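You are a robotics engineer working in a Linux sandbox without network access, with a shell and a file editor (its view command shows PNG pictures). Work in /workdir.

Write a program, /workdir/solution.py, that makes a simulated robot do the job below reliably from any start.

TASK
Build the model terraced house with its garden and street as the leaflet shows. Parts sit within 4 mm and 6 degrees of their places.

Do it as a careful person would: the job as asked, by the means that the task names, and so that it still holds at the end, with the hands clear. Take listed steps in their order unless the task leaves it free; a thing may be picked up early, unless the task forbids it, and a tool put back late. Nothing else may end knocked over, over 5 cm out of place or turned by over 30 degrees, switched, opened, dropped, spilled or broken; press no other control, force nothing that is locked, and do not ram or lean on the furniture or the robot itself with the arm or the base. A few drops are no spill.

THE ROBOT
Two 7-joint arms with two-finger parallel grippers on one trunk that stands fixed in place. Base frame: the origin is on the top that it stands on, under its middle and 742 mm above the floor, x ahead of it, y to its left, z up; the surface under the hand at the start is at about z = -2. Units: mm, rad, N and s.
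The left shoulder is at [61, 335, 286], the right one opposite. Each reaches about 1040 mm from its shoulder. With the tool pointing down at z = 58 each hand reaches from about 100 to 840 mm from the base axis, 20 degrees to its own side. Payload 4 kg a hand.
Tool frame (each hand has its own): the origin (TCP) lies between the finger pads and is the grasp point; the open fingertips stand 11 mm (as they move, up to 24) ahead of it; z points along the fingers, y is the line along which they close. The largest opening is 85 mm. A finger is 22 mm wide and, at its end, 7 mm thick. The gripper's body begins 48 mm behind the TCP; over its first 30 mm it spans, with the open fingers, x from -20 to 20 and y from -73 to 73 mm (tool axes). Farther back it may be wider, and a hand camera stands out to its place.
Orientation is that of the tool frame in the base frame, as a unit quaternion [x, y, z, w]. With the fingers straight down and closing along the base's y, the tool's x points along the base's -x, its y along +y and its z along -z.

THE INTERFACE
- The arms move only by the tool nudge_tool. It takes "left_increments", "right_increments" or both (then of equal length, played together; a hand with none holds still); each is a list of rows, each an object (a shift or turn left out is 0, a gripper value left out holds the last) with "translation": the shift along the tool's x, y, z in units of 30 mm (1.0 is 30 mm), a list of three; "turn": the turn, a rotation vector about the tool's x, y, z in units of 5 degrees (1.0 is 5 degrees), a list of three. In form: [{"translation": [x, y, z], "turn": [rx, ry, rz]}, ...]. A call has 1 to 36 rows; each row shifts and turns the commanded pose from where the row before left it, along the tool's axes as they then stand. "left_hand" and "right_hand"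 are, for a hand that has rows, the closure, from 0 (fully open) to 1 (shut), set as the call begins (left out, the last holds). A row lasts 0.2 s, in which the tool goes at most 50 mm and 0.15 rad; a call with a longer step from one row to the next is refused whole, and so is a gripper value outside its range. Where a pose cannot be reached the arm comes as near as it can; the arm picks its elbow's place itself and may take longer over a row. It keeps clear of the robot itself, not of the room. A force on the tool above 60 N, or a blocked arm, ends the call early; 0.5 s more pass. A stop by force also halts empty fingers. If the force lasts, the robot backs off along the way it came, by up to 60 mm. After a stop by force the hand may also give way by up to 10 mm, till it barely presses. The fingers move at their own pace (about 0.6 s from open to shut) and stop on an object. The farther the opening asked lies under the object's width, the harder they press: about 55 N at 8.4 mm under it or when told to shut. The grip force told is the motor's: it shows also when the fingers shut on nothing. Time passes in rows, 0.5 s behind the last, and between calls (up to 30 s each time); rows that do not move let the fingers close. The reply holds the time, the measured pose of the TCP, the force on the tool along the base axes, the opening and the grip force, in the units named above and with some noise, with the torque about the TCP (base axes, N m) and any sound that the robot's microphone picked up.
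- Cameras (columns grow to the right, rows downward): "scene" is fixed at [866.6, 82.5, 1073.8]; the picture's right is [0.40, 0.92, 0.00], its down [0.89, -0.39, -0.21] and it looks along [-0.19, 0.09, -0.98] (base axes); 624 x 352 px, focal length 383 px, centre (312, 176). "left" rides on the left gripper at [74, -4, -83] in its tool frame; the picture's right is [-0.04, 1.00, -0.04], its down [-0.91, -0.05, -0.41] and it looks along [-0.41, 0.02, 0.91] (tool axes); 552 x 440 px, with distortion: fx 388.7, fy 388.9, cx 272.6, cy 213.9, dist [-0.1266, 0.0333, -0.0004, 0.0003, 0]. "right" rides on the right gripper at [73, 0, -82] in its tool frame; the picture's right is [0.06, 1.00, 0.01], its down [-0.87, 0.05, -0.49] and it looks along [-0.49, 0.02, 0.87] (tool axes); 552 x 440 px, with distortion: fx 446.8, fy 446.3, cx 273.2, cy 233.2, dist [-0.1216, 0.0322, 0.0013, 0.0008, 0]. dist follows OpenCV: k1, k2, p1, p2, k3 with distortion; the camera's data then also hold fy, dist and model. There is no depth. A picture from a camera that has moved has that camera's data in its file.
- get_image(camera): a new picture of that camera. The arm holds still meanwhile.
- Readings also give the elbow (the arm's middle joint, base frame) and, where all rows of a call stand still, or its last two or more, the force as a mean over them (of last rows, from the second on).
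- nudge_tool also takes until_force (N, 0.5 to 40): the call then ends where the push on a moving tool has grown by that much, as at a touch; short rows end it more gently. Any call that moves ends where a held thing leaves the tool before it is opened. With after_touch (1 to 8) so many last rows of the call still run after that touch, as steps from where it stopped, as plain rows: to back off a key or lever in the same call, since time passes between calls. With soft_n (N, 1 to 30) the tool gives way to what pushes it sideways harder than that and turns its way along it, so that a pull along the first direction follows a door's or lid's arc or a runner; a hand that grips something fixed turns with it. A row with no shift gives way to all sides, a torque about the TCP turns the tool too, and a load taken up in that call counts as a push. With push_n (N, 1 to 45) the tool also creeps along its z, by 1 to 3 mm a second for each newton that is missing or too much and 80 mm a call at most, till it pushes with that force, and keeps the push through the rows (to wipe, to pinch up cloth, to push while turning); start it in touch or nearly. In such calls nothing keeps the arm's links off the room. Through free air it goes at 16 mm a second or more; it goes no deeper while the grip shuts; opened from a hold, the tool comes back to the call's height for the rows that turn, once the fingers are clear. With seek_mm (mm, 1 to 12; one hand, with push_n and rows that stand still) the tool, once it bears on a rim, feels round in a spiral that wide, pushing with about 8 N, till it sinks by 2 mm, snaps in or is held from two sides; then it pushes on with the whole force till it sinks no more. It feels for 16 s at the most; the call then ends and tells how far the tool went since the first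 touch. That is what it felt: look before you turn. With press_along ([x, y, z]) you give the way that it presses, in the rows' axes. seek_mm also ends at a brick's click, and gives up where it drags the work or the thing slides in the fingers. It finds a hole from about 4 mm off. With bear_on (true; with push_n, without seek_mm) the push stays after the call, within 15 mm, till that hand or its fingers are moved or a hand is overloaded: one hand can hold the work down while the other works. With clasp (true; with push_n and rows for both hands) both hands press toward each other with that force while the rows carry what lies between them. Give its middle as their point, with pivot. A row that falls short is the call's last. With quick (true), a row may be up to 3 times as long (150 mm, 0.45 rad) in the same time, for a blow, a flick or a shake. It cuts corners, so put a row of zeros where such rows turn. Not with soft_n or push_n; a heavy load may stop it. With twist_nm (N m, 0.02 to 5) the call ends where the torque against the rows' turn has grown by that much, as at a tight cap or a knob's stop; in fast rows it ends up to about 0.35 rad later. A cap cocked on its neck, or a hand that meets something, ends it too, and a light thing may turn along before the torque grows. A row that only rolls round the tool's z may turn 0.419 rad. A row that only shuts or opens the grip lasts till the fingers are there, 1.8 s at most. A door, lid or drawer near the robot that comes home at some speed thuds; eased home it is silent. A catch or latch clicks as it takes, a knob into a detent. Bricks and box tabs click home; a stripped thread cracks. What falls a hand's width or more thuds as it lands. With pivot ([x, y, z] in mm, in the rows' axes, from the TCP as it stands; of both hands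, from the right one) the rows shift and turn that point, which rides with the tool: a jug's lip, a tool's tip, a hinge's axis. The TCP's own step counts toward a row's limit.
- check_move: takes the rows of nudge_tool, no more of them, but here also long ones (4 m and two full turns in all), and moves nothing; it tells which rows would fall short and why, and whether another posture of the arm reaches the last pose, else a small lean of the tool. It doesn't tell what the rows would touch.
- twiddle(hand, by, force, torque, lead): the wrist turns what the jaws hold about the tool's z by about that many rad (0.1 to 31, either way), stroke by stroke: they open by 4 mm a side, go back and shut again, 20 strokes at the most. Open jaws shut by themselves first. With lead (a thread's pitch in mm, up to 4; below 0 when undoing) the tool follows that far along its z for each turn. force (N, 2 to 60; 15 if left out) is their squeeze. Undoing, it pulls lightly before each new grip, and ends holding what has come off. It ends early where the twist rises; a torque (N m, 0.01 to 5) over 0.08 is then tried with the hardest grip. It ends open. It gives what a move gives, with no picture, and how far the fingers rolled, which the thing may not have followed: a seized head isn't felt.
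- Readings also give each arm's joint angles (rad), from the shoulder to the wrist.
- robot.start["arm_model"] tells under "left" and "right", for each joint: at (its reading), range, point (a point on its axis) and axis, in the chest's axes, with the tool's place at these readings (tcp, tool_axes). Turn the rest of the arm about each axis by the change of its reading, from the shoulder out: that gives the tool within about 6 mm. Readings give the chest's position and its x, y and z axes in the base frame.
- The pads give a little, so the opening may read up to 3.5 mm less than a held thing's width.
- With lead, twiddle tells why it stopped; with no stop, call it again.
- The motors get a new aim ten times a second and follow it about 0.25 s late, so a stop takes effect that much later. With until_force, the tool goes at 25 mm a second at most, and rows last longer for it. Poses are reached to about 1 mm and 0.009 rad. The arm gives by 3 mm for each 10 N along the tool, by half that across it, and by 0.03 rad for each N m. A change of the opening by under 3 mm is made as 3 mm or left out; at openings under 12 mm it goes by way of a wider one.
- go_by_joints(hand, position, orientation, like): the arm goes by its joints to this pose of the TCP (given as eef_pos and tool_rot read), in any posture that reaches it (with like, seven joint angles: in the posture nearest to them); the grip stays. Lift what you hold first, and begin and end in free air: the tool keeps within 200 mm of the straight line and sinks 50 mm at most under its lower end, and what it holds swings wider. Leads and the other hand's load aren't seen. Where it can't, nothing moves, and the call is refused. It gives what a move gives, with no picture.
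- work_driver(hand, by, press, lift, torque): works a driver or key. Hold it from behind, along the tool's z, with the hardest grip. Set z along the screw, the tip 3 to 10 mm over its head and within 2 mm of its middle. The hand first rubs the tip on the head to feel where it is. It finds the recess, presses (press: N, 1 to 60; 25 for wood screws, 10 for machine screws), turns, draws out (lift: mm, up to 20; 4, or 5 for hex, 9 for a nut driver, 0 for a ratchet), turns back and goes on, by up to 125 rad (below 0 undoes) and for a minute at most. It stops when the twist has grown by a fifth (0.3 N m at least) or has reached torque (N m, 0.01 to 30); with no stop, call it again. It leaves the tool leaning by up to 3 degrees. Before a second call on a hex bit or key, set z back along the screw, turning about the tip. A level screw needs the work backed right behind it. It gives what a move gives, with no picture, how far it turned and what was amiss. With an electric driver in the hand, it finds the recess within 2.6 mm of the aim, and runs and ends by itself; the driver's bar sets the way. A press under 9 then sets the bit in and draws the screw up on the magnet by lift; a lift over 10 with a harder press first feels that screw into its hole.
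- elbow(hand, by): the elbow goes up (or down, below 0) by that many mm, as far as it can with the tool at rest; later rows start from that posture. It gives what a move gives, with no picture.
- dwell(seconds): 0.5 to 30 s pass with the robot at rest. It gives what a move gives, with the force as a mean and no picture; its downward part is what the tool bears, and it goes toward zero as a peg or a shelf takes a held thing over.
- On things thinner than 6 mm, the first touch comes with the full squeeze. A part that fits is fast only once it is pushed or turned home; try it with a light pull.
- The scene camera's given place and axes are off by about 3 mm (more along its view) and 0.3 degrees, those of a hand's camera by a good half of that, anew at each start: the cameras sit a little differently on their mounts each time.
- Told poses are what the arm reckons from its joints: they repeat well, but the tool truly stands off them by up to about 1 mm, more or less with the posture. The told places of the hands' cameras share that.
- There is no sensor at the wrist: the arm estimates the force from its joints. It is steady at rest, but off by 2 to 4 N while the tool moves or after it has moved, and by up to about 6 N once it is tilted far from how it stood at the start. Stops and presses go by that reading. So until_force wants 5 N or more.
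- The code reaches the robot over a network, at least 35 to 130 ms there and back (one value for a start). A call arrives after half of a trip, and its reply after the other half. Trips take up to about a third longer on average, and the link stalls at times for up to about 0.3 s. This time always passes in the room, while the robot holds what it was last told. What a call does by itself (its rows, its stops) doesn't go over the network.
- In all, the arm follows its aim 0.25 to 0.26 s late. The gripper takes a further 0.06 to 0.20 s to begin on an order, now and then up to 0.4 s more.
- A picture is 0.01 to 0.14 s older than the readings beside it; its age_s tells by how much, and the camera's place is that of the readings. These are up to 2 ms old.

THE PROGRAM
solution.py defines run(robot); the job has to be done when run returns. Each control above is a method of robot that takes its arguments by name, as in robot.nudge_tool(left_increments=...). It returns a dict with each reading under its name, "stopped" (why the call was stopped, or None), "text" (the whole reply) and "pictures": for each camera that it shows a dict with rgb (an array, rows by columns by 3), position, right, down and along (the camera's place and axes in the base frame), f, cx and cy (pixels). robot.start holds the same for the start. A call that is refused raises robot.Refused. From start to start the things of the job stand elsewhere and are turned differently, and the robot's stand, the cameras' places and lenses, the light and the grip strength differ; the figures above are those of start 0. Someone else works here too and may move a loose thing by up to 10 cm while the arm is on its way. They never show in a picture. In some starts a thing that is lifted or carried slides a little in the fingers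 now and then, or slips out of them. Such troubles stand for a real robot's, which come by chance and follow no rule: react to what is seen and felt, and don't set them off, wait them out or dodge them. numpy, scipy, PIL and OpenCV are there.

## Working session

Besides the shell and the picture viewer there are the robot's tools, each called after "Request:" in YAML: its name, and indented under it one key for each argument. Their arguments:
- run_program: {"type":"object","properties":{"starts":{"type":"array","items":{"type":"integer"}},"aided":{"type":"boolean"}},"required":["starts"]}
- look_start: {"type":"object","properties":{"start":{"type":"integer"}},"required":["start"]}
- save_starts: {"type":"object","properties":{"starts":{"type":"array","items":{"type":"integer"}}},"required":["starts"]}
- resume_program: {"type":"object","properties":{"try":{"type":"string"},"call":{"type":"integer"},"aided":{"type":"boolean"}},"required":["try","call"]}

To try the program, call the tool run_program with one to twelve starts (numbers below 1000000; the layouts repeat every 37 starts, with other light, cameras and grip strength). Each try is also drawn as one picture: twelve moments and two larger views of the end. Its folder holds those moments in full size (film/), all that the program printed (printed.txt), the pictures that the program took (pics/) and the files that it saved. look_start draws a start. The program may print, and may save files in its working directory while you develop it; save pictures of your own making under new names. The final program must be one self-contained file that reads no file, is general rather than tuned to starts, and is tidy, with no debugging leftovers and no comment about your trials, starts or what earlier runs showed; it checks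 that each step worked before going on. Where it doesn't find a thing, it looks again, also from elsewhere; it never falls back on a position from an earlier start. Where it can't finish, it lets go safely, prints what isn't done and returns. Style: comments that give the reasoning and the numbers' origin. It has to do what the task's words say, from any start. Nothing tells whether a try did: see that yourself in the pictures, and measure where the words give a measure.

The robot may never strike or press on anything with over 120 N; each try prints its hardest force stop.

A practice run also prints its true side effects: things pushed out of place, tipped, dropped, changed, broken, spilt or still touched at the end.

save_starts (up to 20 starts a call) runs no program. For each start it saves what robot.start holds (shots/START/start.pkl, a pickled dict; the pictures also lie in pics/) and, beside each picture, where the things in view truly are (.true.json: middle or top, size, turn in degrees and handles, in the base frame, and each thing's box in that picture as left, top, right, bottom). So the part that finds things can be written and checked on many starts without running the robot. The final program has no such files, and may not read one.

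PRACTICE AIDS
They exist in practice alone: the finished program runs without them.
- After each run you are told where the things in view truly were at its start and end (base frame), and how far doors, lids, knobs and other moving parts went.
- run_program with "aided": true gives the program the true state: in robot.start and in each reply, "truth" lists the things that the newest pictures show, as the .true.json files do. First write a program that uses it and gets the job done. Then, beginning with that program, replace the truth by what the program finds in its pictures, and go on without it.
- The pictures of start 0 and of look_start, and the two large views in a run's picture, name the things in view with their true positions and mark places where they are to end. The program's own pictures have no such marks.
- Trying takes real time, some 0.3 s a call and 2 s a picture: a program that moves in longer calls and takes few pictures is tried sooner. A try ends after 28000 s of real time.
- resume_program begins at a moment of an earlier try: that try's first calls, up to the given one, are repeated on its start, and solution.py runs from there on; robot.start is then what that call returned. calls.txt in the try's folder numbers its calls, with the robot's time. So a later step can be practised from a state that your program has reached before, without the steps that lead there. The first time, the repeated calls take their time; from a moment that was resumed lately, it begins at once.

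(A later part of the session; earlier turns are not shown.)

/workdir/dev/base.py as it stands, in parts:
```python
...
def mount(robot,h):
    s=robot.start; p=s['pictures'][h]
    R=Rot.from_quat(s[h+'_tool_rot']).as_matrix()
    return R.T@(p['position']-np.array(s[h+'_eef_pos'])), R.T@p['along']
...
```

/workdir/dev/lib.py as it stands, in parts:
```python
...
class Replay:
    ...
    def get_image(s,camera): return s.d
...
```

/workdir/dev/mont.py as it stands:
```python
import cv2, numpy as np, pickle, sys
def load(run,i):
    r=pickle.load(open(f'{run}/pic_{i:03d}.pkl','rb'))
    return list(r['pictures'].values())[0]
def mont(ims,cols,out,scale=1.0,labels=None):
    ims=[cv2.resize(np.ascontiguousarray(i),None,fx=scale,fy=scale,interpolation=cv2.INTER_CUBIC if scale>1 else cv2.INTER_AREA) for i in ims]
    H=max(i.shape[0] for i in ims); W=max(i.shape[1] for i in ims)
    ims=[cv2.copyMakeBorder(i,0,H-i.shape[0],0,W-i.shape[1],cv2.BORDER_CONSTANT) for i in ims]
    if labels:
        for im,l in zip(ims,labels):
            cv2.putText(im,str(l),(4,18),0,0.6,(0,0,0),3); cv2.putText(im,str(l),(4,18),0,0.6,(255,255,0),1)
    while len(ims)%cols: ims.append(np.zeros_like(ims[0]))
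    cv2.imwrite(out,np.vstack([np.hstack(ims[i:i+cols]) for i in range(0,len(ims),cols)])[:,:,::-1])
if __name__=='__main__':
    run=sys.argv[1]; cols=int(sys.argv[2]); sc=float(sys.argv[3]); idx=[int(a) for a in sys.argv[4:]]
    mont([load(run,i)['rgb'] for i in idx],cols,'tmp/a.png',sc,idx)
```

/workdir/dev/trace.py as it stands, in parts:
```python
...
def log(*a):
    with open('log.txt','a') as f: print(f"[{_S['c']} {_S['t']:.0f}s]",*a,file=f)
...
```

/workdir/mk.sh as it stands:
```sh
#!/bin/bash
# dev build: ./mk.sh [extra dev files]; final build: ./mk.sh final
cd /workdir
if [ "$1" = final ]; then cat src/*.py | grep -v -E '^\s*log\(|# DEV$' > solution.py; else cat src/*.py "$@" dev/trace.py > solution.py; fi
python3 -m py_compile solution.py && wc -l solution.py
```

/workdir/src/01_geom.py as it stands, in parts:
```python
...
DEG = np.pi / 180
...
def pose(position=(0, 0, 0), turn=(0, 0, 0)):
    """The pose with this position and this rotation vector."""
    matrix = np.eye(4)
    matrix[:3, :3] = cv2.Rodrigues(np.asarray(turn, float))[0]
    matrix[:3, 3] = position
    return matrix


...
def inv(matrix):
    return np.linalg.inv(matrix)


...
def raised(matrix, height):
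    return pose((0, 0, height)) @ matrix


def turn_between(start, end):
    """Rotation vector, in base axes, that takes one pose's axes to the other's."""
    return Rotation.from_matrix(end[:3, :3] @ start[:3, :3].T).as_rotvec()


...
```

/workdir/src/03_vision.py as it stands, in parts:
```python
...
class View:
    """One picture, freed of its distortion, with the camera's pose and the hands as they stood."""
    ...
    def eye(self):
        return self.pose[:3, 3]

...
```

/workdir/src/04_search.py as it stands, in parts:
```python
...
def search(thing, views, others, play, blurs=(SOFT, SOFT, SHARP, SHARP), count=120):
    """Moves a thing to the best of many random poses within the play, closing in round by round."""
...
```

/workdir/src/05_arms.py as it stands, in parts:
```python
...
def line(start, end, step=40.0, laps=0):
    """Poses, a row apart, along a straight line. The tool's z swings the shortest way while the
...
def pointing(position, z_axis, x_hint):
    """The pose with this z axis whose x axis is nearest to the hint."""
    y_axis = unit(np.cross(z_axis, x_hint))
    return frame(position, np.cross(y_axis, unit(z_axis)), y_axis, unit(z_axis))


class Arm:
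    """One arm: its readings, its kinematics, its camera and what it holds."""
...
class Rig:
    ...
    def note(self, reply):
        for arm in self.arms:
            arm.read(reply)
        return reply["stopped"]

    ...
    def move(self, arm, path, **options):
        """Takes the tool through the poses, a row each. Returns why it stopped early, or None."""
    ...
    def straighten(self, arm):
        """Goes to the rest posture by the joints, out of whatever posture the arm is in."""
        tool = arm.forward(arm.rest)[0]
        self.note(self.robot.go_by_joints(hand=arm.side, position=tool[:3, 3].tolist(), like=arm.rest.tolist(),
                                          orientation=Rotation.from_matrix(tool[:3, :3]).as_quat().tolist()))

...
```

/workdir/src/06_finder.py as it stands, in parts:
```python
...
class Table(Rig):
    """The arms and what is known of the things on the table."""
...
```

```bash
cd /workdir && cut -c1-230 runs/009_start38/log.txt | sed -n '20,120p'
```

```text
[67 84s]   find pot (array([506.47, -53.91,   7.67]), array([0., 0., 1.]), 1.06)
[67 84s] survey 0.9371 [] [('plot', array([506.04,  91.56,   9.36]), 0.69), ('mat', array([538.46,  72.4 ,  -0.01]), 0.45), ('leaflet', array([271.93, -52.05,  -7.04]), 0.59)]
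[67 84s] walls [array([  6.5 , -11.04,  16.21]), array([ 4.24, -8.5 , 13.68]), array([-0.24,  4.97, -6.98]), array([ 5.92, -8.11,  1.71])]
[67 84s] == plain wall 0
[70 114s]   review plain wall 1.0 1.1 [0. 0. 0.] 21
[70 114s]  plan right [ 577.79 -284.67   30.45] w 4 tip [ 0.    0.   40.91] cost 0.0 0.0 z [ 0.  0. -1.]
[74 120s]   hover 22 1.17 [1.01 0.48 0.  ] [0.   0.   0.04]
[77 125s]   shut 3.5 3.7 [ 0.31  0.19 -0.58]
[80 136s]   watch 1.98 [-148.35  256.95  119.87]
[83 137s]   measure 23 part [-0.56 -0.13 -1.16] [-0.13 -0.76 -0.  ] host [ 0.23  0.26 -0.4 ] 0.02 side [1.26 1.84 1.33] m [0.46 0.52 0.58 0.47]
[88 142s]   measure 25 part [ 0.16  0.02 -0.43] [-0.12  0.36 -0.06] host [ 0.02  0.11 -0.43] 0.03 side [1.26 1.96 0.99] m [0.51 0.57 0.57 0.45]
[88 142s]   off [-1.2   0.65 -0.17] 1.37
[93 147s]   measure 27 part [ 0.07 -0.06  0.33] [-0.01  0.41 -0.  ] host [-0.1   0.    0.67] -0.05 side [1.19 2.   1.66] m [0.51 0.57 0.59 0.46]
[93 147s]   off [-1.14 -0.35  0.22] 1.2
[98 151s]   measure 29 part [-0.05  0.01 -0.11] [-0.   -0.14 -0.01] host [ 0.14  0.   -0.03] 0.02 side [1.32 2.02 1.62] m [0.5  0.57 0.57 0.45]
[98 151s]   off [-0.92  0.11  0.67] 0.93
[99 154s]   lower 128.4 left 120.1 [2.5 0.5 1.3] [0.34 0.15]
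[101 154s]   measure 31 part [ 0.15 -0.   -0.49] [ 0.05 -0.4   0.04] host [-0.51  0.35  0.45] 0.08 side [2.21 1.66 0.87] m [0.64 0.48 0.58 0.46]
[101 154s]   short 119.84
[105 157s]   measure 33 part [-0.31 -0.    0.83] [-0.01  0.25 -0.02] host [ 0.14 -0.16 -0.16] 0.03 side [1.36 1.87 1.82] m [0.48 0.54 0.58 0.45]
[105 157s]   off [-0.49  0.39  1.63] 0.69
[110 162s]   measure 35 part [ 0.18  0.05 -0.27] [-0.08  0.05  0.01] host [-0.26  0.2   0.04] -0.01 side [1.14 1.98 1.86] m [0.52 0.54 0.57 0.46]
[110 162s]   off [-1.13 -0.27  1.13] 1.18
[115 167s]   measure 37 part [-0.08 -0.04  0.3 ] [0.06 0.06 0.  ] host [ 0.24 -0.18 -0.  ] -0.01 side [1.35 1.91 1.92] m [0.47 0.55 0.59 0.47]
[115 167s]   off [-0.82  0.84  1.23] 1.22
[117 178s]   lower 128.9 left 0.7 [-1.4 -2.2  1.8] [1.82 0.83]
[119 178s]   measure 39 part [ 0.36  2.36 -1.99] [-0.21 -0.08 -0.03] host [-1.11  0.94 -0.31] -0.33 side [0.65 0.96 1.04] m [0.   0.57 0.23 0.48]
[119 178s]   short -0.37
[121 181s] == plain wall 0
[124 187s]   review plain wall 1.0 1.12 [ 0.24 -0.11  0.1 ] 41
[124 187s]  plan right [ 403.21 -274.11   30.45] w 4 tip [ 0.    0.   40.91] cost 0.01 0.0 z [ 0.  0. -1.]
[128 192s]   hover 42 1.24 [1.14 0.67 0.  ] [0.   0.   0.18]
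[131 197s]   shut 3.5 3.7 [ 0.35  0.34 -0.38]
[134 207s]   watch 2.0 [-76.79 286.59 119.87]
[137 208s]   measure 43 part [-0.61 -0.14 -2.2 ] [-0.25  0.03  0.01] host [ 1.35  0.37 -0.34] -0.0 side [1.68 0.98 1.25] m [0.5  0.61 0.54 0.49]
[142 213s]   measure 45 part [-0.15  0.02  0.28] [ 0.01 -0.28 -0.02] host [ 0.12 -0.03  0.06] 0.0 side [1.81 1.11 1.29] m [0.51 0.52 0.53 0.48]
[142 213s]   off [-0.93  0.43  0.91] 1.19
[147 218s]   measure 47 part [ 0.04 -0.01  0.08] [0.03 0.02 0.04] host [-0.17  0.05  0.02] 0.01 side [1.65 1.05 1.3 ] m [0.56 0.57 0.52 0.49]
[147 218s]   off [-1.64 -0.12  1.15] 1.67
[152 223s]   measure 49 part [-0.02 -0.01 -0.02] [-0.   -0.04 -0.02] host [ 0.15 -0.05 -0.05] 0.01 side [1.83 1.01 1.24] m [0.55 0.54 0.52 0.48]
[152 223s]   off [-0.99  0.13  0.81] 1.11
[153 228s]   lower 128.5 left 77.5 [-0.6  2.9  2.4] [ 0.89 -0.01]
[155 228s]   measure 51 part [-0.04  0.02 -0.57] [-0.57  3.64  0.12] host [-0.51 -0.28  0.88] -0.16 side [1.92 0.97 1.74] m [0.61 0.12 0.52 0.46]
[155 228s]   short 76.85
[161 236s]   measure 53 part [-0.23  0.01  1.19] [ 0.7  -3.99 -0.04] host [-0.11 -0.26 -0.42] -0.2 side [2.01 1.13 1.76] m [0.49 0.51 0.54 0.48]
[161 236s]   off [-0.6  -0.07  1.8 ] 0.7
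[166 240s]   measure 55 part [ 0.13 -0.02 -0.24] [-0.02 -0.   -0.06] host [-0.12 -0.08 -0.26] -0.01 side [1.87 1.01 1.48] m [0.53 0.55 0.52 0.48]
[166 240s]   off [-1.05  0.26  0.96] 1.09
[171 245s]   measure 57 part [ 0.22 -0.02 -0.1 ] [-0.04  0.18  0.01] host [-0.01  0.   -0.06] -0.01 side [1.87 0.93 1.37] m [0.53 0.57 0.53 0.48]
[171 245s]   off [-1.52  0.03  0.72] 1.53
[173 256s]   lower 128.4 left 1.0 [-1.7 -0.5  2.1] [2.32 0.09]
[175 256s]   measure 59 part [ 2.58  0.57 -0.83] [-0.25  0.44  0.06] host [-0.97 -0.27 -0.57] 0.11 side [0.77 0.33 0.33] m [0.   0.53 0.26 0.43]
[175 256s]   short 1.44
[177 259s] == door wall 0
[180 267s]   review door wall 0.89 1.04 [-2.09  0.01  0.25] 61
[180 267s]  plan left [ 470.17 -132.03   30.45] w 4 tip [-1.78  0.   50.85] cost 0.01 0.34 z [-0.01  0.09 -1.  ]
[185 276s]   hover 62 0.92 [-2.4   0.06  0.  ] [-0.   -0.   -0.17]
[188 282s]   shut 3.5 3.7 [0.06 0.06 0.08]
[191 296s]   watch 2.56 [-256.95 -148.35  119.87]
[194 296s]   measure 63 part [ 0.65  0.09 -3.16] [-0.32 -0.4   0.08] host [-0.35 -0.01 -0.59] 0.07 side [-2.35 -1.62 -0.62] m [0.61 0.8  0.51 0.52]
[199 301s]   measure 65 part [ 0.01  0.06 -0.14] [ 0.    0.02 -0.  ] host [-0.19  0.05 -0.21] 0.02 side [-2.52 -1.54 -0.79] m [0.64 0.81 0.51 0.52]
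[199 301s]   off [-0.85  1.44  0.37] 1.82
[204 307s]   measure 67 part [ 0.    0.   -0.02] [-0.01 -0.    0.01] host [0.17 0.1  0.04] 0.03 side [-2.33 -1.44 -0.81] m [0.61 0.8  0.51 0.51]
[204 307s]   off [-0.55  1.14  0.81] 1.35
[209 312s]   measure 69 part [-0.01  0.06 -0.02] [-0.02  0.05 -0.  ] host [-0.05 -0.09  0.09] -0.01 side [-2.38 -1.54 -0.74] m [0.62 0.8  0.51 0.51]
[209 312s]   off [-0.61  0.91  0.41] 1.27
[211 322s]   lower 128.1 left 0.6 [-0.3  0.3 -0.2] [ 0.51 -1.41]
[213 322s]   measure 71 part [-7.32  0.03 -0.19] [-0.27 -0.02 -0.09] host [-0.67  0.29  0.28] -0.07 side [-2.18 -1.32 -0.89] m [0.   0.59 0.47 0.49]
[213 322s]   short 0.77
[215 326s] == yard wall 0
[218 331s]   review yard wall 1.0 0.93 [-1.44  0.37  0.09] 73
[218 331s]  plan left [ 520.5  -132.81   30.45] w 4 tip [ 0.    0.   40.91] cost 0.0 0.0 z [ 0.  0. -1.]
[224 349s]   hover 74 1.03 [-0.25  1.96  0.  ] [0.   0.   0.09]
[227 354s]   shut 3.5 3.7 [-0.45  0.05 -0.38]
[230 367s]   watch 2.39 [-235.02 -135.69  169.57]
[233 367s]   measure 75 part [-0.17  0.47  0.02] [-0.28  0.    0.09] host [0.92 0.07 0.57] -0.09 side [-2.26 -1.68 -0.31] m [0.58 0.46 0.56 0.49]
[238 373s]   measure 77 part [ 0.16 -0.08 -2.98] [-0.02  0.09 -0.02] host [-0.02  0.05  0.25] 0.0 side [-2.17 -1.6  -0.12] m [0.58 0.57 0.55 0.5 ]
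[238 373s]   off [-0.74  0.62 -2.78] 1.11
[243 378s]   measure 79 part [ 0.09 -0.01 -0.62] [ 0.14  0.06 -0.02] host [-0.2   0.07  0.06] -0.01 side [-2.34 -1.5  -0.07] m [0.58 0.5  0.55 0.48]
[243 378s]   off [-1.14  1.46 -0.21] 2.03
[248 382s]   measure 81 part [-0.05  0.01  0.84] [-0.26 -0.09 -0.01] host [ 0.14 -0.03  0.1 ] 0.01 side [-2.28 -1.57  0.08] m [0.6  0.47 0.55 0.48]
[248 382s]   off [-1.47  1.42  1.5 ] 2.09
[249 386s]   lower 129.2 left 119.0 [-1.2  0.4 -0.9] [ 1.03 -0.99]
[251 386s]   measure 83 part [-0.06  0.02  1.39] [ 0.16 -0.04  0.07] host [-0.23  0.14 -0.05] -0.12 side [-1.84 -1.84 -0.36] m [0.67 0.5  0.56 0.48]
[251 386s]   short 121.05
[257 391s]   measure 85 part [ 0.3  -0.04 -2.5 ] [ 0.65  0.21 -0.04] host [-0.09 -0.05  0.1 ] 0.06 side [-2.26 -1.57  0.05] m [0.53 0.51 0.55 0.49]
[257 391s]   off [-1.12  1.12 -2.09] 1.63
[262 396s]   measure 87 part [-0.4  -0.01 -1.22] [-0.56 -0.02  0.03] host [ 0.3  -0.02 -0.14] -0.01 side [-1.86 -1.55 -0.13] m [0.5  0.44 0.57 0.46]
[262 396s]   off [-0.46  0.37 -0.83] 0.66
[267 401s]   measure 89 part [-0.   -0.03 -1.36] [-0.01 -0.02 -0.01] host [-0.22  0.17 -0.02] 0.01 side [-2.17 -1.45 -0.05] m [0.5  0.45 0.58 0.49]
[267 401s]   off [-0.39  0.88 -1.12] 0.99
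[269 412s]   lower 126.6 left -4.3 [0.9 0.  1.3] [ 0.51 -0.75]
[271 412s]   measure 91 part [ 1.04 -1.12  4.45] [ 0.12 -0.21 -0.05] host [-0.4   0.17  0.39] -0.15 side [-1.73 -2.14  0.2 ] m [0.   0.58 0.39 0.41]
[271 412s]   short 0.13
[273 416s] == path 0
[276 422s]   review path 1.0 1.25 [ 0.29 -0.97  0.32] 93
[276 422s]  plan left [648.24 524.02  -2.35] w 24 tip [ 0.   -3.91  3.01] cost 0.09 0.27 z [-0.17 -0.03 -0.98]
[280 427s]   hover 94 1.19 [-1.11 -1.21  0.  ] [-0.   -0.   -0.27]
[287 438s]   shut 24.3 24.4 [ 0.22  0.09 -0.44]
[290 453s] MISHAP there is no clear way for the left arm
[290 453s] Traceback (most recent call last):
```

View /workdir/start0/pics/000_scene.png

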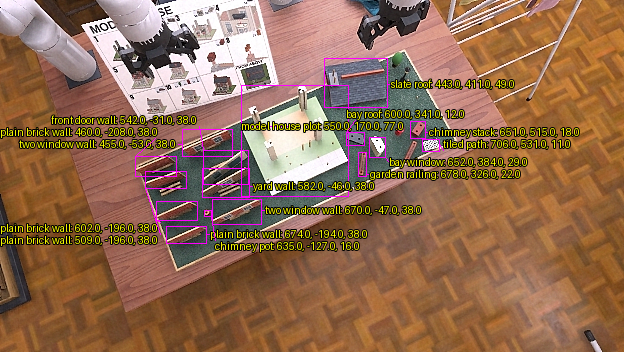

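```bash
cd /workdir && ls runs/009_start38 | grep -v pkl; sed -n '84,90p' runs/009_start38/calls.txt | cut -c1-300
cat > dev/e6.py <<'EOF'

def run(robot):
    g=Table(robot)
    for arm in (g.right,g.left): g.straighten(arm)
    arm=g.right
    def call(steps,tag,**o):
        # steps: world shifts (mm) with optional world turn (deg)
        rows=[]
        for s in steps:
            s=np.r_[s,0,0,0][:6]; new=pose(S['c'][:3,3]+s[:3])@pose(turn=s[3:]*DEG)@pose(-S['c'][:3,3])@S['c']; st=inv(S['c'])@new; S['c']=new
            rows.append({"translation":(st[:3,3]/30).tolist(),"turn":(turn_between(np.eye(4),st)/(5*DEG)).tolist()})
        r=robot.nudge_tool(right_increments=rows,**o); g.note(r)
        log(tag,'cmd',S['c'][:3,3]-S['o'],'err',(arm.pose-S['c'])[:3,3],turn_between(S['c'],arm.pose)/DEG,'F',arm.force,r['stopped'] or '')
    goal=pointing((520,20,260),-Z,-X)
    S={'c':arm.pose.copy(),'o':goal[:3,3]}
    d=np.r_[(goal-arm.pose)[:3,3],turn_between(arm.pose,goal)/DEG]
    call([d/30]*30,'go'); O=np.zeros(3)
    for i in range(3): call([O],'still')
    call([O]*10,'still10')
    for i in range(4): call([2.5*Z,-2.5*Z,O,O],'dither2.5')
    for i in range(4): call([5*Z,5*Z,-2.5*Z,-2.5*Z,-2.5*Z,-2.5*Z],'dither10')
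    for i in range(6): call([0.3*X],'x+.3')
    for i in range(6): call([-0.3*X],'x-.3')
    for i in range(4): call([2.5*Z+0.3*X,-2.5*Z],'d+x.3')
    for i in range(4): call([2.5*Z-0.3*X,-2.5*Z],'d-x.3')
    for i in range(4): call([2.5*Z+0.3*Y,-2.5*Z],'d+y.3')
    for i in range(4): call([2.5*Z-0.3*Y,-2.5*Z],'d-y.3')
    for i in range(6): call([-2.5*Z],'down2.5')
    for i in range(4): call([-1.2*Z]*4,'down1.2x4')
    for i in range(4): call([-4*Z]*4,'down4x4',until_force=6)
    for i in range(3): call([4*Z]*8,'up4x8')
    for i in range(4): call([2.5*X,-2.5*X],'ditherx')
    for i in range(4): call([-2.5*X,2.5*X],'dither-x')
    for i in range(4): call([np.r_[0.3,0,0,0,0,1.2],np.r_[0,0,0,0,0,-1.2]],'rolld+x.3')
    for i in range(4): call([np.r_[-0.3,0,0,0,0,1.2],np.r_[0,0,0,0,0,-1.2]],'rolld-x.3')
EOF
./mk.sh dev/e6.py
```

```text
calls.txt
film
film.png
log.txt
moves.txt
pics
printed.txt
solution.py
84 139.0 s nudge_tool
85 140.4 s nudge_tool
86 141.7 s nudge_tool
87 141.8 s get_image
88 141.8 s get_image
89 143.9 s nudge_tool
90 145.2 s nudge_tool
1851 solution.py
```

Request:
run_program:
  starts: [38]
  aided: true

```text
start 38: the program ran to its end; ended at 101 s after 76 calls; force stops 0; side effects: none; picture: runs/010_start38/film.png
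truly, at the start (base frame, mm): model house plot middle [507.0, 91.0, 66.0], turned 99.0 degrees; yard wall middle [521.0, -133.0, 30.0], turned -104.0 degrees; front door wall middle [471.0, -132.0, 30.0], turned 85.0 degrees; two window wall middle [385.0, -143.0, 30.0], turned -92.0 degrees; two window wall middle [592.0, -130.0, 30.0], turned 73.0 degrees; plain brick wall middle [507.0, -277.0, 30.0], turned -110.0 degrees; plain brick wall middle [578.0, -284.0, 30.0], turned 90.0 degrees; plain brick wall middle [404.0, -274.0, 30.0], turned -97.0 degrees; plain brick wall middle [485.0, -256.0, 30.0], turned -106.0 degrees; bay window middle [632.0, 256.0, 21.0], turned -75.0 degrees; bay roof middle [582.0, 316.0, 4.0], turned 75.0 degrees; slate roof middle [393.0, 324.0, 39.0], turned -148.0 degrees; chimney stack middle [516.0, 361.0, 11.0], turned -59.0 degrees; chimney pot middle [507.0, -54.0, 8.0], turned 32.0 degrees; chimney pot middle [662.0, 33.0, 8.0], turned -74.0 degrees; tiled path middle [649.0, 525.0, -3.0], turned -179.0 degrees
truly, at the end (base frame, mm): model house plot middle [507.0, 91.0, 66.0], turned 99.0 degrees; yard wall middle [521.0, -133.0, 30.0], turned -104.0 degrees; front door wall middle [471.0, -132.0, 30.0], turned 85.0 degrees; two window wall middle [385.0, -143.0, 30.0], turned -92.0 degrees; two window wall middle [592.0, -130.0, 30.0], turned 73.0 degrees; plain brick wall middle [507.0, -277.0, 30.0], turned -110.0 degrees; plain brick wall middle [578.0, -284.0, 30.0], turned 90.0 degrees; plain brick wall middle [404.0, -274.0, 30.0], turned -97.0 degrees; plain brick wall middle [485.0, -256.0, 30.0], turned -106.0 degrees; bay window middle [632.0, 256.0, 21.0], turned -75.0 degrees; bay roof middle [582.0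, 316.0, 4.0], turned 75.0 degrees; slate roof middle [393.0, 324.0, 39.0], turned -148.0 degrees; chimney stack middle [516.0, 361.0, 11.0], turned -59.0 degrees; chimney pot middle [507.0, -54.0, 8.0], turned 32.0 degrees; chimney pot middle [662.0, 33.0, 8.0], turned -74.0 degrees; tiled path middle [649.0, 525.0, -3.0], turned -179.0 degrees
real 71 cpu 1 sim 100 pics 0
```

```bash
cd /workdir && cut -d' ' -f3- runs/010_start38/log.txt | tr -s ' ' | sed 's/ F .*//'
```

```text
go cmd [ 0. -0. 0.] err [-1.1 -5.6 1.4] [ 0.46 -0.23 2.64]
still cmd [ 0. -0. 0.] err [-0.9 -5.9 1.5] [ 0.46 -0.23 2.64]
still cmd [ 0. -0. 0.] err [-0.9 -6. 1.6] [ 0.46 -0.23 2.64]
still cmd [ 0. -0. 0.] err [-0.9 -5.9 1.5] [ 0.46 -0.23 2.64]
still10 cmd [ 0. -0. 0.] err [-0.9 -6. 1.5] [ 0.46 -0.23 2.64]
dither2.5 cmd [ 0. -0. 0.] err [-1. -5.8 1.7] [ 0.46 -0.23 2.64]
dither2.5 cmd [ 0. -0. 0.] err [-0.6 -5.5 1.8] [ 0.46 -0.23 2.64]
dither2.5 cmd [ 0. -0. 0.] err [-0.3 -5.7 1.7] [ 0.46 -0.23 2.64]
dither2.5 cmd [ 0. -0. 0.] err [-0.5 -5.5 2. ] [ 0.46 -0.23 2.64]
dither10 cmd [ 0. -0. 0.] err [-0.6 -5.7 1.8] [ 0.46 -0.23 2.64]
dither10 cmd [ 0. -0. 0.] err [-0.2 -5.8 1.9] [ 0.46 -0.11 2.64]
dither10 cmd [ 0. -0. 0.] err [-0.3 -5.7 1.4] [ 0.46 -0.23 2.64]
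dither10 cmd [ 0. -0. 0.] err [-0.2 -5.9 1.7] [ 0.46 -0.23 2.64]
x+.3 cmd [ 0.3 -0. 0. ] err [-1. -5.5 2.2] [ 0.46 -0.23 2.64]
x+.3 cmd [ 0.6 -0. 0. ] err [-0.9 -5.9 1.4] [ 0.46 -0.23 2.64]
x+.3 cmd [ 0.9 -0. 0. ] err [-0.3 -5.8 1.2] [ 0.46 -0.11 2.64]
x+.3 cmd [ 1.2 -0. 0. ] err [-0.7 -5.8 1.4] [ 0.46 -0.23 2.64]
x+.3 cmd [ 1.5 -0. 0. ] err [-1. -5.8 1.3] [ 0.46 -0.23 2.64]
x+.3 cmd [ 1.8 -0. 0. ] err [-1.3 -5.8 1.3] [ 0.46 -0.23 2.64]
x-.3 cmd [ 1.5 -0. 0. ] err [-1. -5.8 1.3] [ 0.46 -0.23 2.64]
x-.3 cmd [ 1.2 -0. 0. ] err [-0.7 -5.8 1.3] [ 0.46 -0.23 2.64]
x-.3 cmd [ 0.9 -0. 0. ] err [-0.4 -5.8 1.3] [ 0.46 -0.23 2.64]
x-.3 cmd [ 0.6 -0. 0. ] err [-0.1 -5.8 1.3] [ 0.46 -0.23 2.64]
x-.3 cmd [ 0.3 -0. 0. ] err [-0.7 -5.9 1.6] [ 0.46 -0.23 2.64]
x-.3 cmd [ 0. -0. 0.] err [-0.4 -5.8 1.6] [ 0.46 -0.23 2.64]
d+x.3 cmd [ 0.3 -0. 0. ] err [-0.7 -5.8 1.4] [ 0.46 -0.23 2.64]
d+x.3 cmd [ 0.6 -0. 0. ] err [-1.2 -5.6 2. ] [ 0.46 -0.23 2.64]
d+x.3 cmd [ 0.9 -0. 0. ] err [-0.7 -5.5 1.5] [ 0.46 -0.23 2.64]
d+x.3 cmd [ 1.2 -0. 0. ] err [-0.8 -6.1 1.8] [ 0.46 -0.23 2.64]
d-x.3 cmd [ 0.9 -0. 0. ] err [-0.6 -5.9 1.4] [ 0.46 -0.23 2.64]
d-x.3 cmd [ 0.6 -0. 0. ] err [-0.5 -5.8 2. ] [ 0.46 -0.23 2.64]
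d-x.3 cmd [ 0.3 -0. 0. ] err [-0.4 -5.6 1.6] [ 0.46 -0.23 2.64]
d-x.3 cmd [ 0. -0. 0.] err [-0.1 -5.6 1.5] [ 0.46 -0.23 2.64]
d+y.3 cmd [0. 0.3 0. ] err [-0.2 -5.6 1.6] [ 0.46 -0.23 2.64]
d+y.3 cmd [0. 0.6 0. ] err [-0.2 -5.9 1.6] [ 0.46 -0.23 2.64]
d+y.3 cmd [0. 0.9 0. ] err [-0.4 -6. 1.9] [ 0.46 -0.23 2.64]
d+y.3 cmd [0. 1.2 0. ] err [-0.5 -6.2 1.8] [ 0.46 -0.23 2.64]
d-y.3 cmd [0. 0.9 0. ] err [-0.5 -5.8 1.5] [ 0.46 -0.23 2.64]
d-y.3 cmd [0. 0.6 0. ] err [-1.1 -5.5 1.7] [ 0.46 -0.23 2.64]
d-y.3 cmd [0. 0.3 0. ] err [-0.8 -6. 1.6] [ 0.46 -0.23 2.64]
d-y.3 cmd [ 0. -0. 0.] err [-1. -5.6 1.6] [ 0.46 -0.23 2.64]
down2.5 cmd [ 0. -0. -2.5] err [-0.5 -5.5 1.6] [ 0.46 -0.23 2.64]
down2.5 cmd [ 0. -0. -5.] err [-0.1 -5.4 1.8] [ 0.46 -0.23 2.64]
down2.5 cmd [ 0. -0. -7.5] err [-0.7 -5.5 1.8] [ 0.46 -0.23 2.64]
down2.5 cmd [ 0. -0. -10.] err [-0.3 -5.3 1.2] [ 0.46 -0.23 2.64]
down2.5 cmd [ 0. -0. -12.5] err [-0.6 -5.2 1.6] [ 0.46 -0.23 2.64]
down2.5 cmd [ 0. -0. -15.] err [-0.5 -5.4 1.5] [ 0.46 -0.23 2.64]
down1.2x4 cmd [ 0. -0. -19.8] err [-0.5 -5.6 1.6] [ 0.46 -0.23 2.64]
down1.2x4 cmd [ 0. -0. -24.6] err [-0.1 -5.6 1.7] [ 0.46 -0.23 2.64]
down1.2x4 cmd [ 0. -0. -29.4] err [-0. -5.6 1.5] [ 0.46 -0.11 2.64]
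down1.2x4 cmd [ 0. -0. -34.2] err [-0.5 -5.5 1.1] [ 0.46 -0.23 2.64]
down4x4 cmd [ 0. -0. -50.2] err [-0.5 -5.5 1.4] [ 0.46 -0.23 2.64]
down4x4 cmd [ 0. -0. -66.2] err [-0.4 -5. 1.4] [ 0.46 -0.23 2.64]
down4x4 cmd [ 0. -0. -82.2] err [-0.2 -5.2 1.4] [ 0.46 -0.11 2.64]
down4x4 cmd [ 0. -0. -98.2] err [-0.7 -5.4 1.1] [ 0.46 -0.11 2.64]
up4x8 cmd [ 0. -0. -66.2] err [-0.2 -5.4 1.4] [ 0.46 -0.23 2.64]
up4x8 cmd [ 0. -0. -34.2] err [-0.2 -5.5 1.5] [ 0.46 -0.23 2.64]
up4x8 cmd [ 0. -0. -2.2] err [-0.6 -5.7 1.3] [ 0.46 -0.23 2.52]
ditherx cmd [ 0. -0. -2.2] err [-0.3 -5.5 1.6] [ 0.46 -0.23 2.64]
ditherx cmd [ 0. -0. -2.2] err [-0.5 -5.2 1.4] [ 0.46 -0.23 2.64]
ditherx cmd [ 0. -0. -2.2] err [-0.5 -5.9 1.5] [ 0.46 -0.23 2.64]
ditherx cmd [ 0. -0. -2.2] err [-0.2 -5.5 1.1] [ 0.46 -0.23 2.64]
dither-x cmd [ 0. -0. -2.2] err [-0.7 -5.9 1.6] [ 0.46 -0.23 2.64]
dither-x cmd [ 0. -0. -2.2] err [-0.4 -5.9 1.2] [ 0.46 -0.11 2.64]
dither-x cmd [ 0. -0. -2.2] err [-1.1 -5.5 1.2] [ 0.46 -0.23 2.64]
dither-x cmd [ 0. -0. -2.2] err [-1.1 -5.5 1.2] [ 0.46 -0.23 2.64]
rolld+x.3 cmd [ 0.3 -0. -2.2] err [-0.7 -5.4 1.2] [ 0.34 -0.11 2.52]
rolld+x.3 cmd [ 0.6 -0. -2.2] err [-0.1 -5.5 1. ] [ 0.34 -0.23 2.29]
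rolld+x.3 cmd [ 0.9 -0. -2.2] err [-0.3 -4.8 1.5] [ 0.34 -0.23 2.64]
rolld+x.3 cmd [ 1.2 -0. -2.2] err [-0.6 -5.3 1.2] [ 0.34 -0.23 2.64]
rolld-x.3 cmd [ 0.9 -0. -2.2] err [-0.4 -4.9 1.6] [ 0.23 -0.23 2.64]
rolld-x.3 cmd [ 0.6 -0. -2.2] err [-0.7 -5.6 1.3] [ 0.23 -0.11 2.52]
rolld-x.3 cmd [ 0.3 -0. -2.2] err [-0.5 -5.5 1.2] [ 0.23 -0.11 2.64]
rolld-x.3 cmd [ 0. -0. -2.2] err [-0.8 -5.8 1.9] [ 0.34 -0.11 2.64]
```

```bash
cd /workdir && head -4 runs/010_start38/moves.txt | cut -c1-260; cat > /tmp/t.py <<'EOF'
import sys; sys.path.insert(0,'/workdir/dev')
from lib import *
for run in ('009_start37','009_start38','009_start40'):
    s=pickle.load(open(f'/workdir/runs/{run}/start.pkl','rb'))
    for side in ('left','right'):
        a=Arm(side,s); print(side,(a.tool-a.pose)[:3,3],turn_between(a.tool,a.pose)/DEG, s['arm_model'][side]['tcp'], a.mount[:3,3])
print(s['arm_model']['left']['tool_axes'], {k:v for k,v in s['pictures']['left'].items() if k!='rgb'})
import re
M={int(l.split()[0]):l for l in open('/workdir/runs/009_start38/moves.txt')}
r=Replay('009_start38')
for i in list(range(2,40,3))+[63,65,67,69]:
    d=pickle.load(open(f'{r.dir}/pic_{i:03d}.pkl','rb')); cam=list(d['pictures'])[0]
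    k=max(c for c in M if c<d['call'] and M[c].split()[3]==cam[0]); p=np.array(eval(re.search(r'\} (\[.*?\])',M[k]).group(1)))
    T=d['arms'][cam]['pose']; print(i,cam,d['call']-k,T[:3,3]-p, (T[:3,3]-p)@T[:3,:3])
EOF
python3 /tmp/t.py
```

```text
1 7.9 go_by r 0 {'hand': 'right'} [494.0, -372.3, 331.7] F [1.2, 1.7, -1.0] w 85.1 0.1 q [-0.08  0.3   0.03  1.42 -0.01  1.42  0.01]  
2 14.8 go_by l 0 {'hand': 'left'} [494.0, 372.5, 331.8] F [-0.3, -0.3, 0.4] w 85.1 0.1 q [-0.1   0.3   0.    1.42 -0.    1.42  0.  ]  
3 22.1 nudge r 30 {} [518.9, 14.4, 261.4] F [-0.7, 1.9, -2.3] w 85.1 0.1 q [ 1.14  1.2   1.94  1.08 -1.4   2.05 -3.05]  
4 22.8 nudge r 1 {} [519.1, 14.1, 261.5] F [-0.7, 1.8, -2.1] w 85.1 0.1 q [ 1.14  1.2   1.93  1.08 -1.4   2.05 -3.05]  
left [0.   0.21 0.  ] [ 0.03  0.05 -0.05] [458.7, 505.9, 10.2] [ 80.33  -5.04 -80.46]
right [ 0.09  0.31 -0.2 ] [-0.01 -0.02 -0.01] [457.7, -42.4, -24.4] [ 74.63   3.42 -85.97]
left [0.07 0.04 0.2 ] [ 0.07 -0.04  0.01] [383.7, 253.0, 65.6] [ 81.96   5.06 -85.28]
right [0.01 0.05 0.2 ] [-0.01 -0.01  0.03] [536.7, -88.0, -15.9] [ 73.46   5.81 -82.24]
left [-0.2  0.3  0.2] [ 0.03 -0.06 -0.04] [376.3, 264.9, 44.5] [ 78.83  -2.59 -84.07]
right [-0.1  0.1 -0.2] [ 0.03 -0.02  0.03] [372.9, -54.7, 73.5] [ 77.03   0.1  -83.67]
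[[-1.0, -0.0007, -0.0009], [-0.0007, 1.0, -0.0005], [0.0009, -0.0005, -1.0]] {'position': array([297.3, 262.4, 414.3]), 'right': array([ 0.1 ,  0.99, -0.02]), 'down': array([ 0.87, -0.08,  0.49]), 'along': array([ 0.49, -0.07, -0.87]), 'f': 441.5, 'cx': 259.4, 'cy': 217.3, 'fy': 442.0, 'dist': array([-0.12,  0.02, -0.  , -0.  ,  0.  ]), 'model': 'radial', 'age_s': 0.03}Traceback (most recent call last):
  File "/tmp/t.py", line 13, in <module>
    k=max(c for c in M if c<d['call'] and M[c].split()[3]==cam[0]); p=np.array(eval(re.search(r'\} (\[.*?\])',M[k]).group(1)))
ValueError: max() iterable argument is empty
```

```bash
cd /workdir && sed -i 's/list(range(2,40,3))/list(range(3,40,3))/' /tmp/t.py && python3 /tmp/t.py | tail -17; sed -n '/^8[4-9] /p;/^9[0-9] /p' runs/009_start38/moves.txt | cut -c1-120
```

```text
3 right 1 [-0.9   0.13  0.34] [-0.74 -0.22 -0.59]
6 right 1 [-0.86  0.12  0.39] [-0.69 -0.19 -0.63]
9 right 1 [-0.83  0.25  0.35] [-0.66 -0.33 -0.58]
12 left 1 [-0.81 -0.05  0.61] [-0.6   0.   -0.82]
15 left 1 [-0.94 -0.11  0.46] [-0.76  0.06 -0.72]
18 left 1 [-0.91 -0.08  0.25] [-0.8   0.02 -0.51]
21 right 1 [-0.86  0.4   0.41] [-0.65 -0.47 -0.64]
24 left 2 [0.12 0.18 0.18] [-0.09  0.19 -0.19]
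27 right 1 [-0.65  0.12  0.48] [-0.62 -0.23 -0.47]
30 left 17 [0.11 0.17 0.18] [-0.09  0.18 -0.19]
33 right 1 [-0.61  0.06  0.71] [-0.6  -0.16 -0.7 ]
36 left 29 [0.12 0.18 0.18] [-0.09  0.18 -0.19]
39 right 1 [-0.57 -0.04  0.61] [-0.58 -0.06 -0.6 ]
63 left 3 [-0.19  0.32  0.5 ] [-0.39  0.15 -0.47]
65 left 1 [-0.27  0.31  0.49] [-0.39  0.23 -0.46]
67 left 1 [-0.16  0.62  0.69] [-0.7   0.06 -0.62]
69 left 1 [-0.31  0.41  0.8 ] [-0.52  0.25 -0.75]
84 139.0 nudge r 5 {} [459.9, 150.4, 203.1] F [-1.5, 0.8, 1.8] w 3.5 74.4 q [ 0.85  0.85 -0.05  0.89  0.04  1.4  -0.73] 
85 140.4 nudge r 4 {} [459.4, 150.0, 202.9] F [-1.0, 1.7, 0.2] w 3.5 74.1 q [ 0.85  0.86 -0.05  0.87  0.03  1.43 -0.73] 
86 141.7 nudge r 4 {} [459.3, 151.0, 202.0] F [0.0, 1.7, 0.3] w 3.5 74.3 q [ 0.85  0.86 -0.05  0.87  0.03  1.43 -0.73]  
89 143.9 nudge r 4 {} [459.1, 149.7, 203.5] F [0.4, 1.4, 0.6] w 3.5 74.2 q [ 0.85  0.84 -0.05  0.91  0.04  1.39 -0.73]  
90 145.2 nudge r 4 {} [458.8, 150.0, 203.0] F [1.1, 0.3, 0.5] w 3.5 74.1 q [ 0.85  0.84 -0.05  0.9   0.03  1.4  -0.73]  
91 146.6 nudge r 4 {} [458.8, 150.1, 203.2] F [0.8, 0.9, -0.2] w 3.5 74.4 q [ 0.85  0.85 -0.05  0.89  0.04  1.41 -0.73] 
94 148.7 nudge r 4 {} [459.4, 150.5, 202.2] F [1.7, 0.3, -1.9] w 3.5 73.5 q [ 0.85  0.84 -0.05  0.91  0.04  1.38 -0.73] 
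95 150.1 nudge r 4 {} [458.5, 150.1, 203.8] F [-1.2, -0.7, -1.8] w 3.5 73.8 q [ 0.86  0.84 -0.05  0.9   0.04  1.4  -0.73
96 151.4 nudge r 4 {} [458.5, 150.2, 203.5] F [-1.8, -0.2, -1.2] w 3.5 74.0 q [ 0.86  0.84 -0.05  0.9   0.04  1.4  -0.73
99 154.3 nudge r 36 {'until_force': 6} [458.3, 150.5, 195.9] F [0.7, 0.3, 0.1] w 3.5 73.3 q [ 0.86  0.85 -0.05  0.92  0.
```

```bash
cd /workdir && cat > dev/e6.py <<'EOF'

def run(robot):
    g=Table(robot)
    def mount(arm,tag):
        r=robot.get_image(camera=arm.side); v=View(r['pictures'][arm.side]); m=inv(arm.pose)@v.pose
        log(tag,arm.side,'mount',(m-arm.mount)[:3,3],turn_between(arm.mount,m)/DEG,arm.pose[:3,3],arm.pose[:3,2])
        return r
    for arm in g.arms: r=mount(arm,'t0')
    log(list(r.keys()))
    for arm in g.arms: g.move(arm,[arm.pose]*3); mount(arm,'t1')
    for arm in g.arms: g.move(arm,line(arm.pose,raised(arm.pose,10))); mount(arm,'t2')
    for arm in (g.right,g.left): g.straighten(arm); g.move(arm,[arm.pose]*3); mount(arm,'rest')
    arm=g.right; rest=arm.pose.copy(); log(rest)
    for turn in ((0,0,60),(0,0,-60),(0,40,0),(0,-30,0),(40,0,0),(-40,0,0),(0,0,0)):
        p=line(arm.pose,rest@pose(turn=np.array(turn)*DEG)); g.move(arm,p+p[-1:]*2); mount(arm,turn)
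    def call(steps,tag,**o):
        rows=[]
        for s in steps:
            s=np.r_[s,0,0,0][:6]; new=pose(S['c'][:3,3]+s[:3])@pose(turn=s[3:]*DEG)@pose(-S['c'][:3,3])@S['c']; st=inv(S['c'])@new; S['c']=new
            rows.append({"translation":(st[:3,3]/30).tolist(),"turn":(turn_between(np.eye(4),st)/(5*DEG)).tolist()})
        r=robot.nudge_tool(right_increments=rows,**o); g.note(r)
        E.setdefault(tag,[]).append(np.r_[(arm.pose-S['c'])[:3,3],turn_between(S['c'],arm.pose)/DEG,arm.force])
    goal=pointing((520,20,260),-Z,arm.pose[:3,0]); E={}
    S={'c':arm.pose.copy(),'o':goal[:3,3]}
    d=np.r_[(goal-arm.pose)[:3,3],turn_between(arm.pose,goal)/DEG]
    call([d/15]*15,'go'); O=np.zeros(3)
    for i in range(3): call([O],'still')
    mount(arm,'mid')
    for i in range(10): call([2.5*Z,-2.5*Z],'dither2.5')
    for i in range(10): call([2.5*Z,-2.5*Z,O,O],'dither2.5+still')
    for i in range(10): call([-2.5*Z],'down2.5')
    for i in range(10): call([-1.2*Z]*2,'down1.2x2')
    for i in range(10): call([-0.4*Z]*4,'down.4x4')
    for i in range(10): call([5*Z],'up5')
    for i in range(10): call([-3*Z]*2,'down3x2 uf',until_force=6)
    for k,e in E.items(): log(k,'mean',np.mean(e,0),'sd',np.std(e,0))
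EOF
./mk.sh dev/e6.py
```

```text
1852 solution.py
```

Request:
run_program:
  starts: [38]
  aided: true

```text
start 38: the program ran to its end; ended at 119 s after 105 calls; force stops 0; side effects: none; picture: runs/011_start38/film.png
truly, at the start (base frame, mm): model house plot middle [507.0, 91.0, 66.0], turned 99.0 degrees; yard wall middle [521.0, -133.0, 30.0], turned -104.0 degrees; front door wall middle [471.0, -132.0, 30.0], turned 85.0 degrees; two window wall middle [385.0, -143.0, 30.0], turned -92.0 degrees; two window wall middle [592.0, -130.0, 30.0], turned 73.0 degrees; plain brick wall middle [507.0, -277.0, 30.0], turned -110.0 degrees; plain brick wall middle [578.0, -284.0, 30.0], turned 90.0 degrees; plain brick wall middle [404.0, -274.0, 30.0], turned -97.0 degrees; plain brick wall middle [485.0, -256.0, 30.0], turned -106.0 degrees; bay window middle [632.0, 256.0, 21.0], turned -75.0 degrees; bay roof middle [582.0, 316.0, 4.0], turned 75.0 degrees; slate roof middle [393.0, 324.0, 39.0], turned -148.0 degrees; chimney stack middle [516.0, 361.0, 11.0], turned -59.0 degrees; chimney pot middle [507.0, -54.0, 8.0], turned 32.0 degrees; chimney pot middle [662.0, 33.0, 8.0], turned -74.0 degrees; tiled path middle [649.0, 525.0, -3.0], turned -179.0 degrees
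truly, at the end (base frame, mm): model house plot middle [507.0, 91.0, 66.0], turned 99.0 degrees; yard wall middle [521.0, -133.0, 30.0], turned -104.0 degrees; front door wall middle [471.0, -132.0, 30.0], turned 85.0 degrees; two window wall middle [385.0, -143.0, 30.0], turned -92.0 degrees; two window wall middle [592.0, -130.0, 30.0], turned 73.0 degrees; plain brick wall middle [507.0, -277.0, 30.0], turned -110.0 degrees; plain brick wall middle [578.0, -284.0, 30.0], turned 90.0 degrees; plain brick wall middle [404.0, -274.0, 30.0], turned -97.0 degrees; plain brick wall middle [485.0, -256.0, 30.0], turned -106.0 degrees; bay window middle [632.0, 256.0, 21.0], turned -75.0 degrees; bay roof middle [582.0, 316.0, 4.0], turned 75.0 degrees; slate roof middle [393.0, 324.0, 39.0], turned -148.0 degrees; chimney stack middle [516.0, 361.0, 11.0], turned -59.0 degrees; chimney pot middle [507.0, -54.0, 8.0], turned 32.0 degrees; tiled path middle [649.0, 525.0, -3.0], turned -179.0 degrees; garden railing middle [679.0, 241.0, 14.0], turned -70.0 degrees
real 91 cpu 1 sim 119 pics 0
```

```bash
cd /workdir && cut -d' ' -f3- runs/011_start38/log.txt | tr -s ' '
```

```text
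t0 left mount [-0.14 0.25 -0.25] [0.06 0.06 0.02] [383.8 253. 351.3] [ 0. 0.01 -1. ]
t0 right mount [ 0.08 -0.01 -0.31] [-0.01 0.02 0.07] [536.9 -88. 269.8] [ 0. 0. -1.]
['stopped', 'text', 'taken', 'truth', 'pictures']
t1 left mount [-0.14 0.05 -0.25] [0.07 0.04 0.01] [383.8 253. 351.3] [ 0. 0.01 -1. ]
t1 right mount [-0.02 0.09 -0.21] [-0.01 0.01 0.05] [536.8 -88.1 269.8] [ 0. 0. -1.]
t2 left mount [-0.03 -0.12 -0.06] [-0.02 0.03 -0.02] [383.8 253.1 362. ] [ 0. 0. -1.]
t2 right mount [-0.22 0.19 -0.21] [-0.02 -0.03 0.01] [536.6 -87.9 279.9] [ 0. 0. -1.]
rest right mount [-0.44 -0.03 -0.09] [ 0.12 -0.33 -0.01] [ 494. -372. 331.7] [-0. -0. -1.]
rest left mount [-0.21 0.36 0.08] [ 0.14 -0.35 -0.02] [494.2 372.2 332. ] [-0. 0. -1.]
[[ 1. -0.1 -0. 494. ]
 -0.1 -1. -0. -372. ]
 -0. 0. -1. 331.8]
 0. 0. 0. 1. ]]
(0, 0, 60) right mount [-0.27 -0.03 -0.05] [-0.04 -0.35 -0.01] [ 494. -372.5 331.6] [ 0. 0. -1.]
(0, 0, -60) right mount [-0.21 -0.16 -0.22] [ 0.21 -0.25 -0.02] [ 494. -372. 331.3] [ 0. -0. -1.]
(0, 40, 0) right mount [ 0.11 0.08 -0. ] [ 0.07 -0.39 0.05] [ 493.9 -372.1 332.7] [ 0.64 -0.06 -0.77]
(0, -30, 0) right mount [ 0.23 -0.04 -0.14] [ 0.13 -0.4 -0.04] [ 491.7 -372.4 331.3] [-0.48 0.05 -0.88]
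(40, 0, 0) right mount [-0.27 0.02 -0.23] [ 0.09 -0.24 0.05] [ 496.5 -371.8 332.3] [ 0.03 0.64 -0.77]
(-40, 0, 0) right mount [-0.21 0.07 -0.58] [ 0.14 -0.24 -0.18] [ 494.1 -372.3 331.1] [-0.07 -0.64 -0.77]
(0, 0, 0) right mount [-0.22 -0.13 -0.17] [ 0.09 -0.37 -0.03] [ 494.3 -371.8 331.9] [ 0. -0. -1.]
mid right mount [-0.34 0.03 -0.24] [ 0.16 -0.34 -0.02] [517.8 20.5 259.7] [-0. -0. -1.]
go mean [-2.2 1.3 -0.5 -0.23 0.01 0. -1.2 -1.1 0.1 ] sd [0. 0. 0. 0. 0. 0. 0. 0. 0.]
still mean [-2.2 0.47 -0.27 -0.11 0.01 0. -1.03 -1.03 0.07] sd [0. 0.05 0.05 0. 0. 0. 0.05 0.05 0.05]
dither2.5 mean [-1.98 0.44 -0.46 -0.11 0.01 0. -0.08 0.25 -0.95] sd [0.12 0.07 0.12 0. 0. 0. 0.35 0.33 0.74]
dither2.5+still mean [-1.76 0.47 -0.44 -0.11 0.01 0. 0.3 1.43 -1.3 ] sd [0.07 0.09 0.22 0. 0. 0. 0.71 1.13 0.57]
down2.5 mean [-1.83 0.69 -0.41 -0.11 0.01 0. 0.34 2.29 0.74] sd [0.11 0.15 0.21 0. 0. 0. 0.54 0.56 0.47]
down1.2x2 mean [-1.84 0.97 -0.46 -0.11 0.01 0. -0.17 1.44 0.68] sd [0.13 0.13 0.24 0. 0. 0. 0.43 0.67 0.37]
down.4x4 mean [-1.9 1.04 -0.55 -0.11 0.01 0. -0.45 0.06 2.08] sd [0.18 0.11 0.35 0. 0. 0. 0.45 0.61 0.87]
up5 mean [-2.22 0.68 -0.45 -0.04 -0.04 0. 0.32 0.37 -1.33] sd [0.34 0.11 0.32 0.05 0.06 0. 0.79 0.78 0.5 ]
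down3x2 uf mean [-2.16 0.77 -0.71 -0.11 0.01 0. 0.11 0.11 0.45] sd [0.22 0.3 0.35 0. 0. 0. 0.72 0.45 0.65]
```

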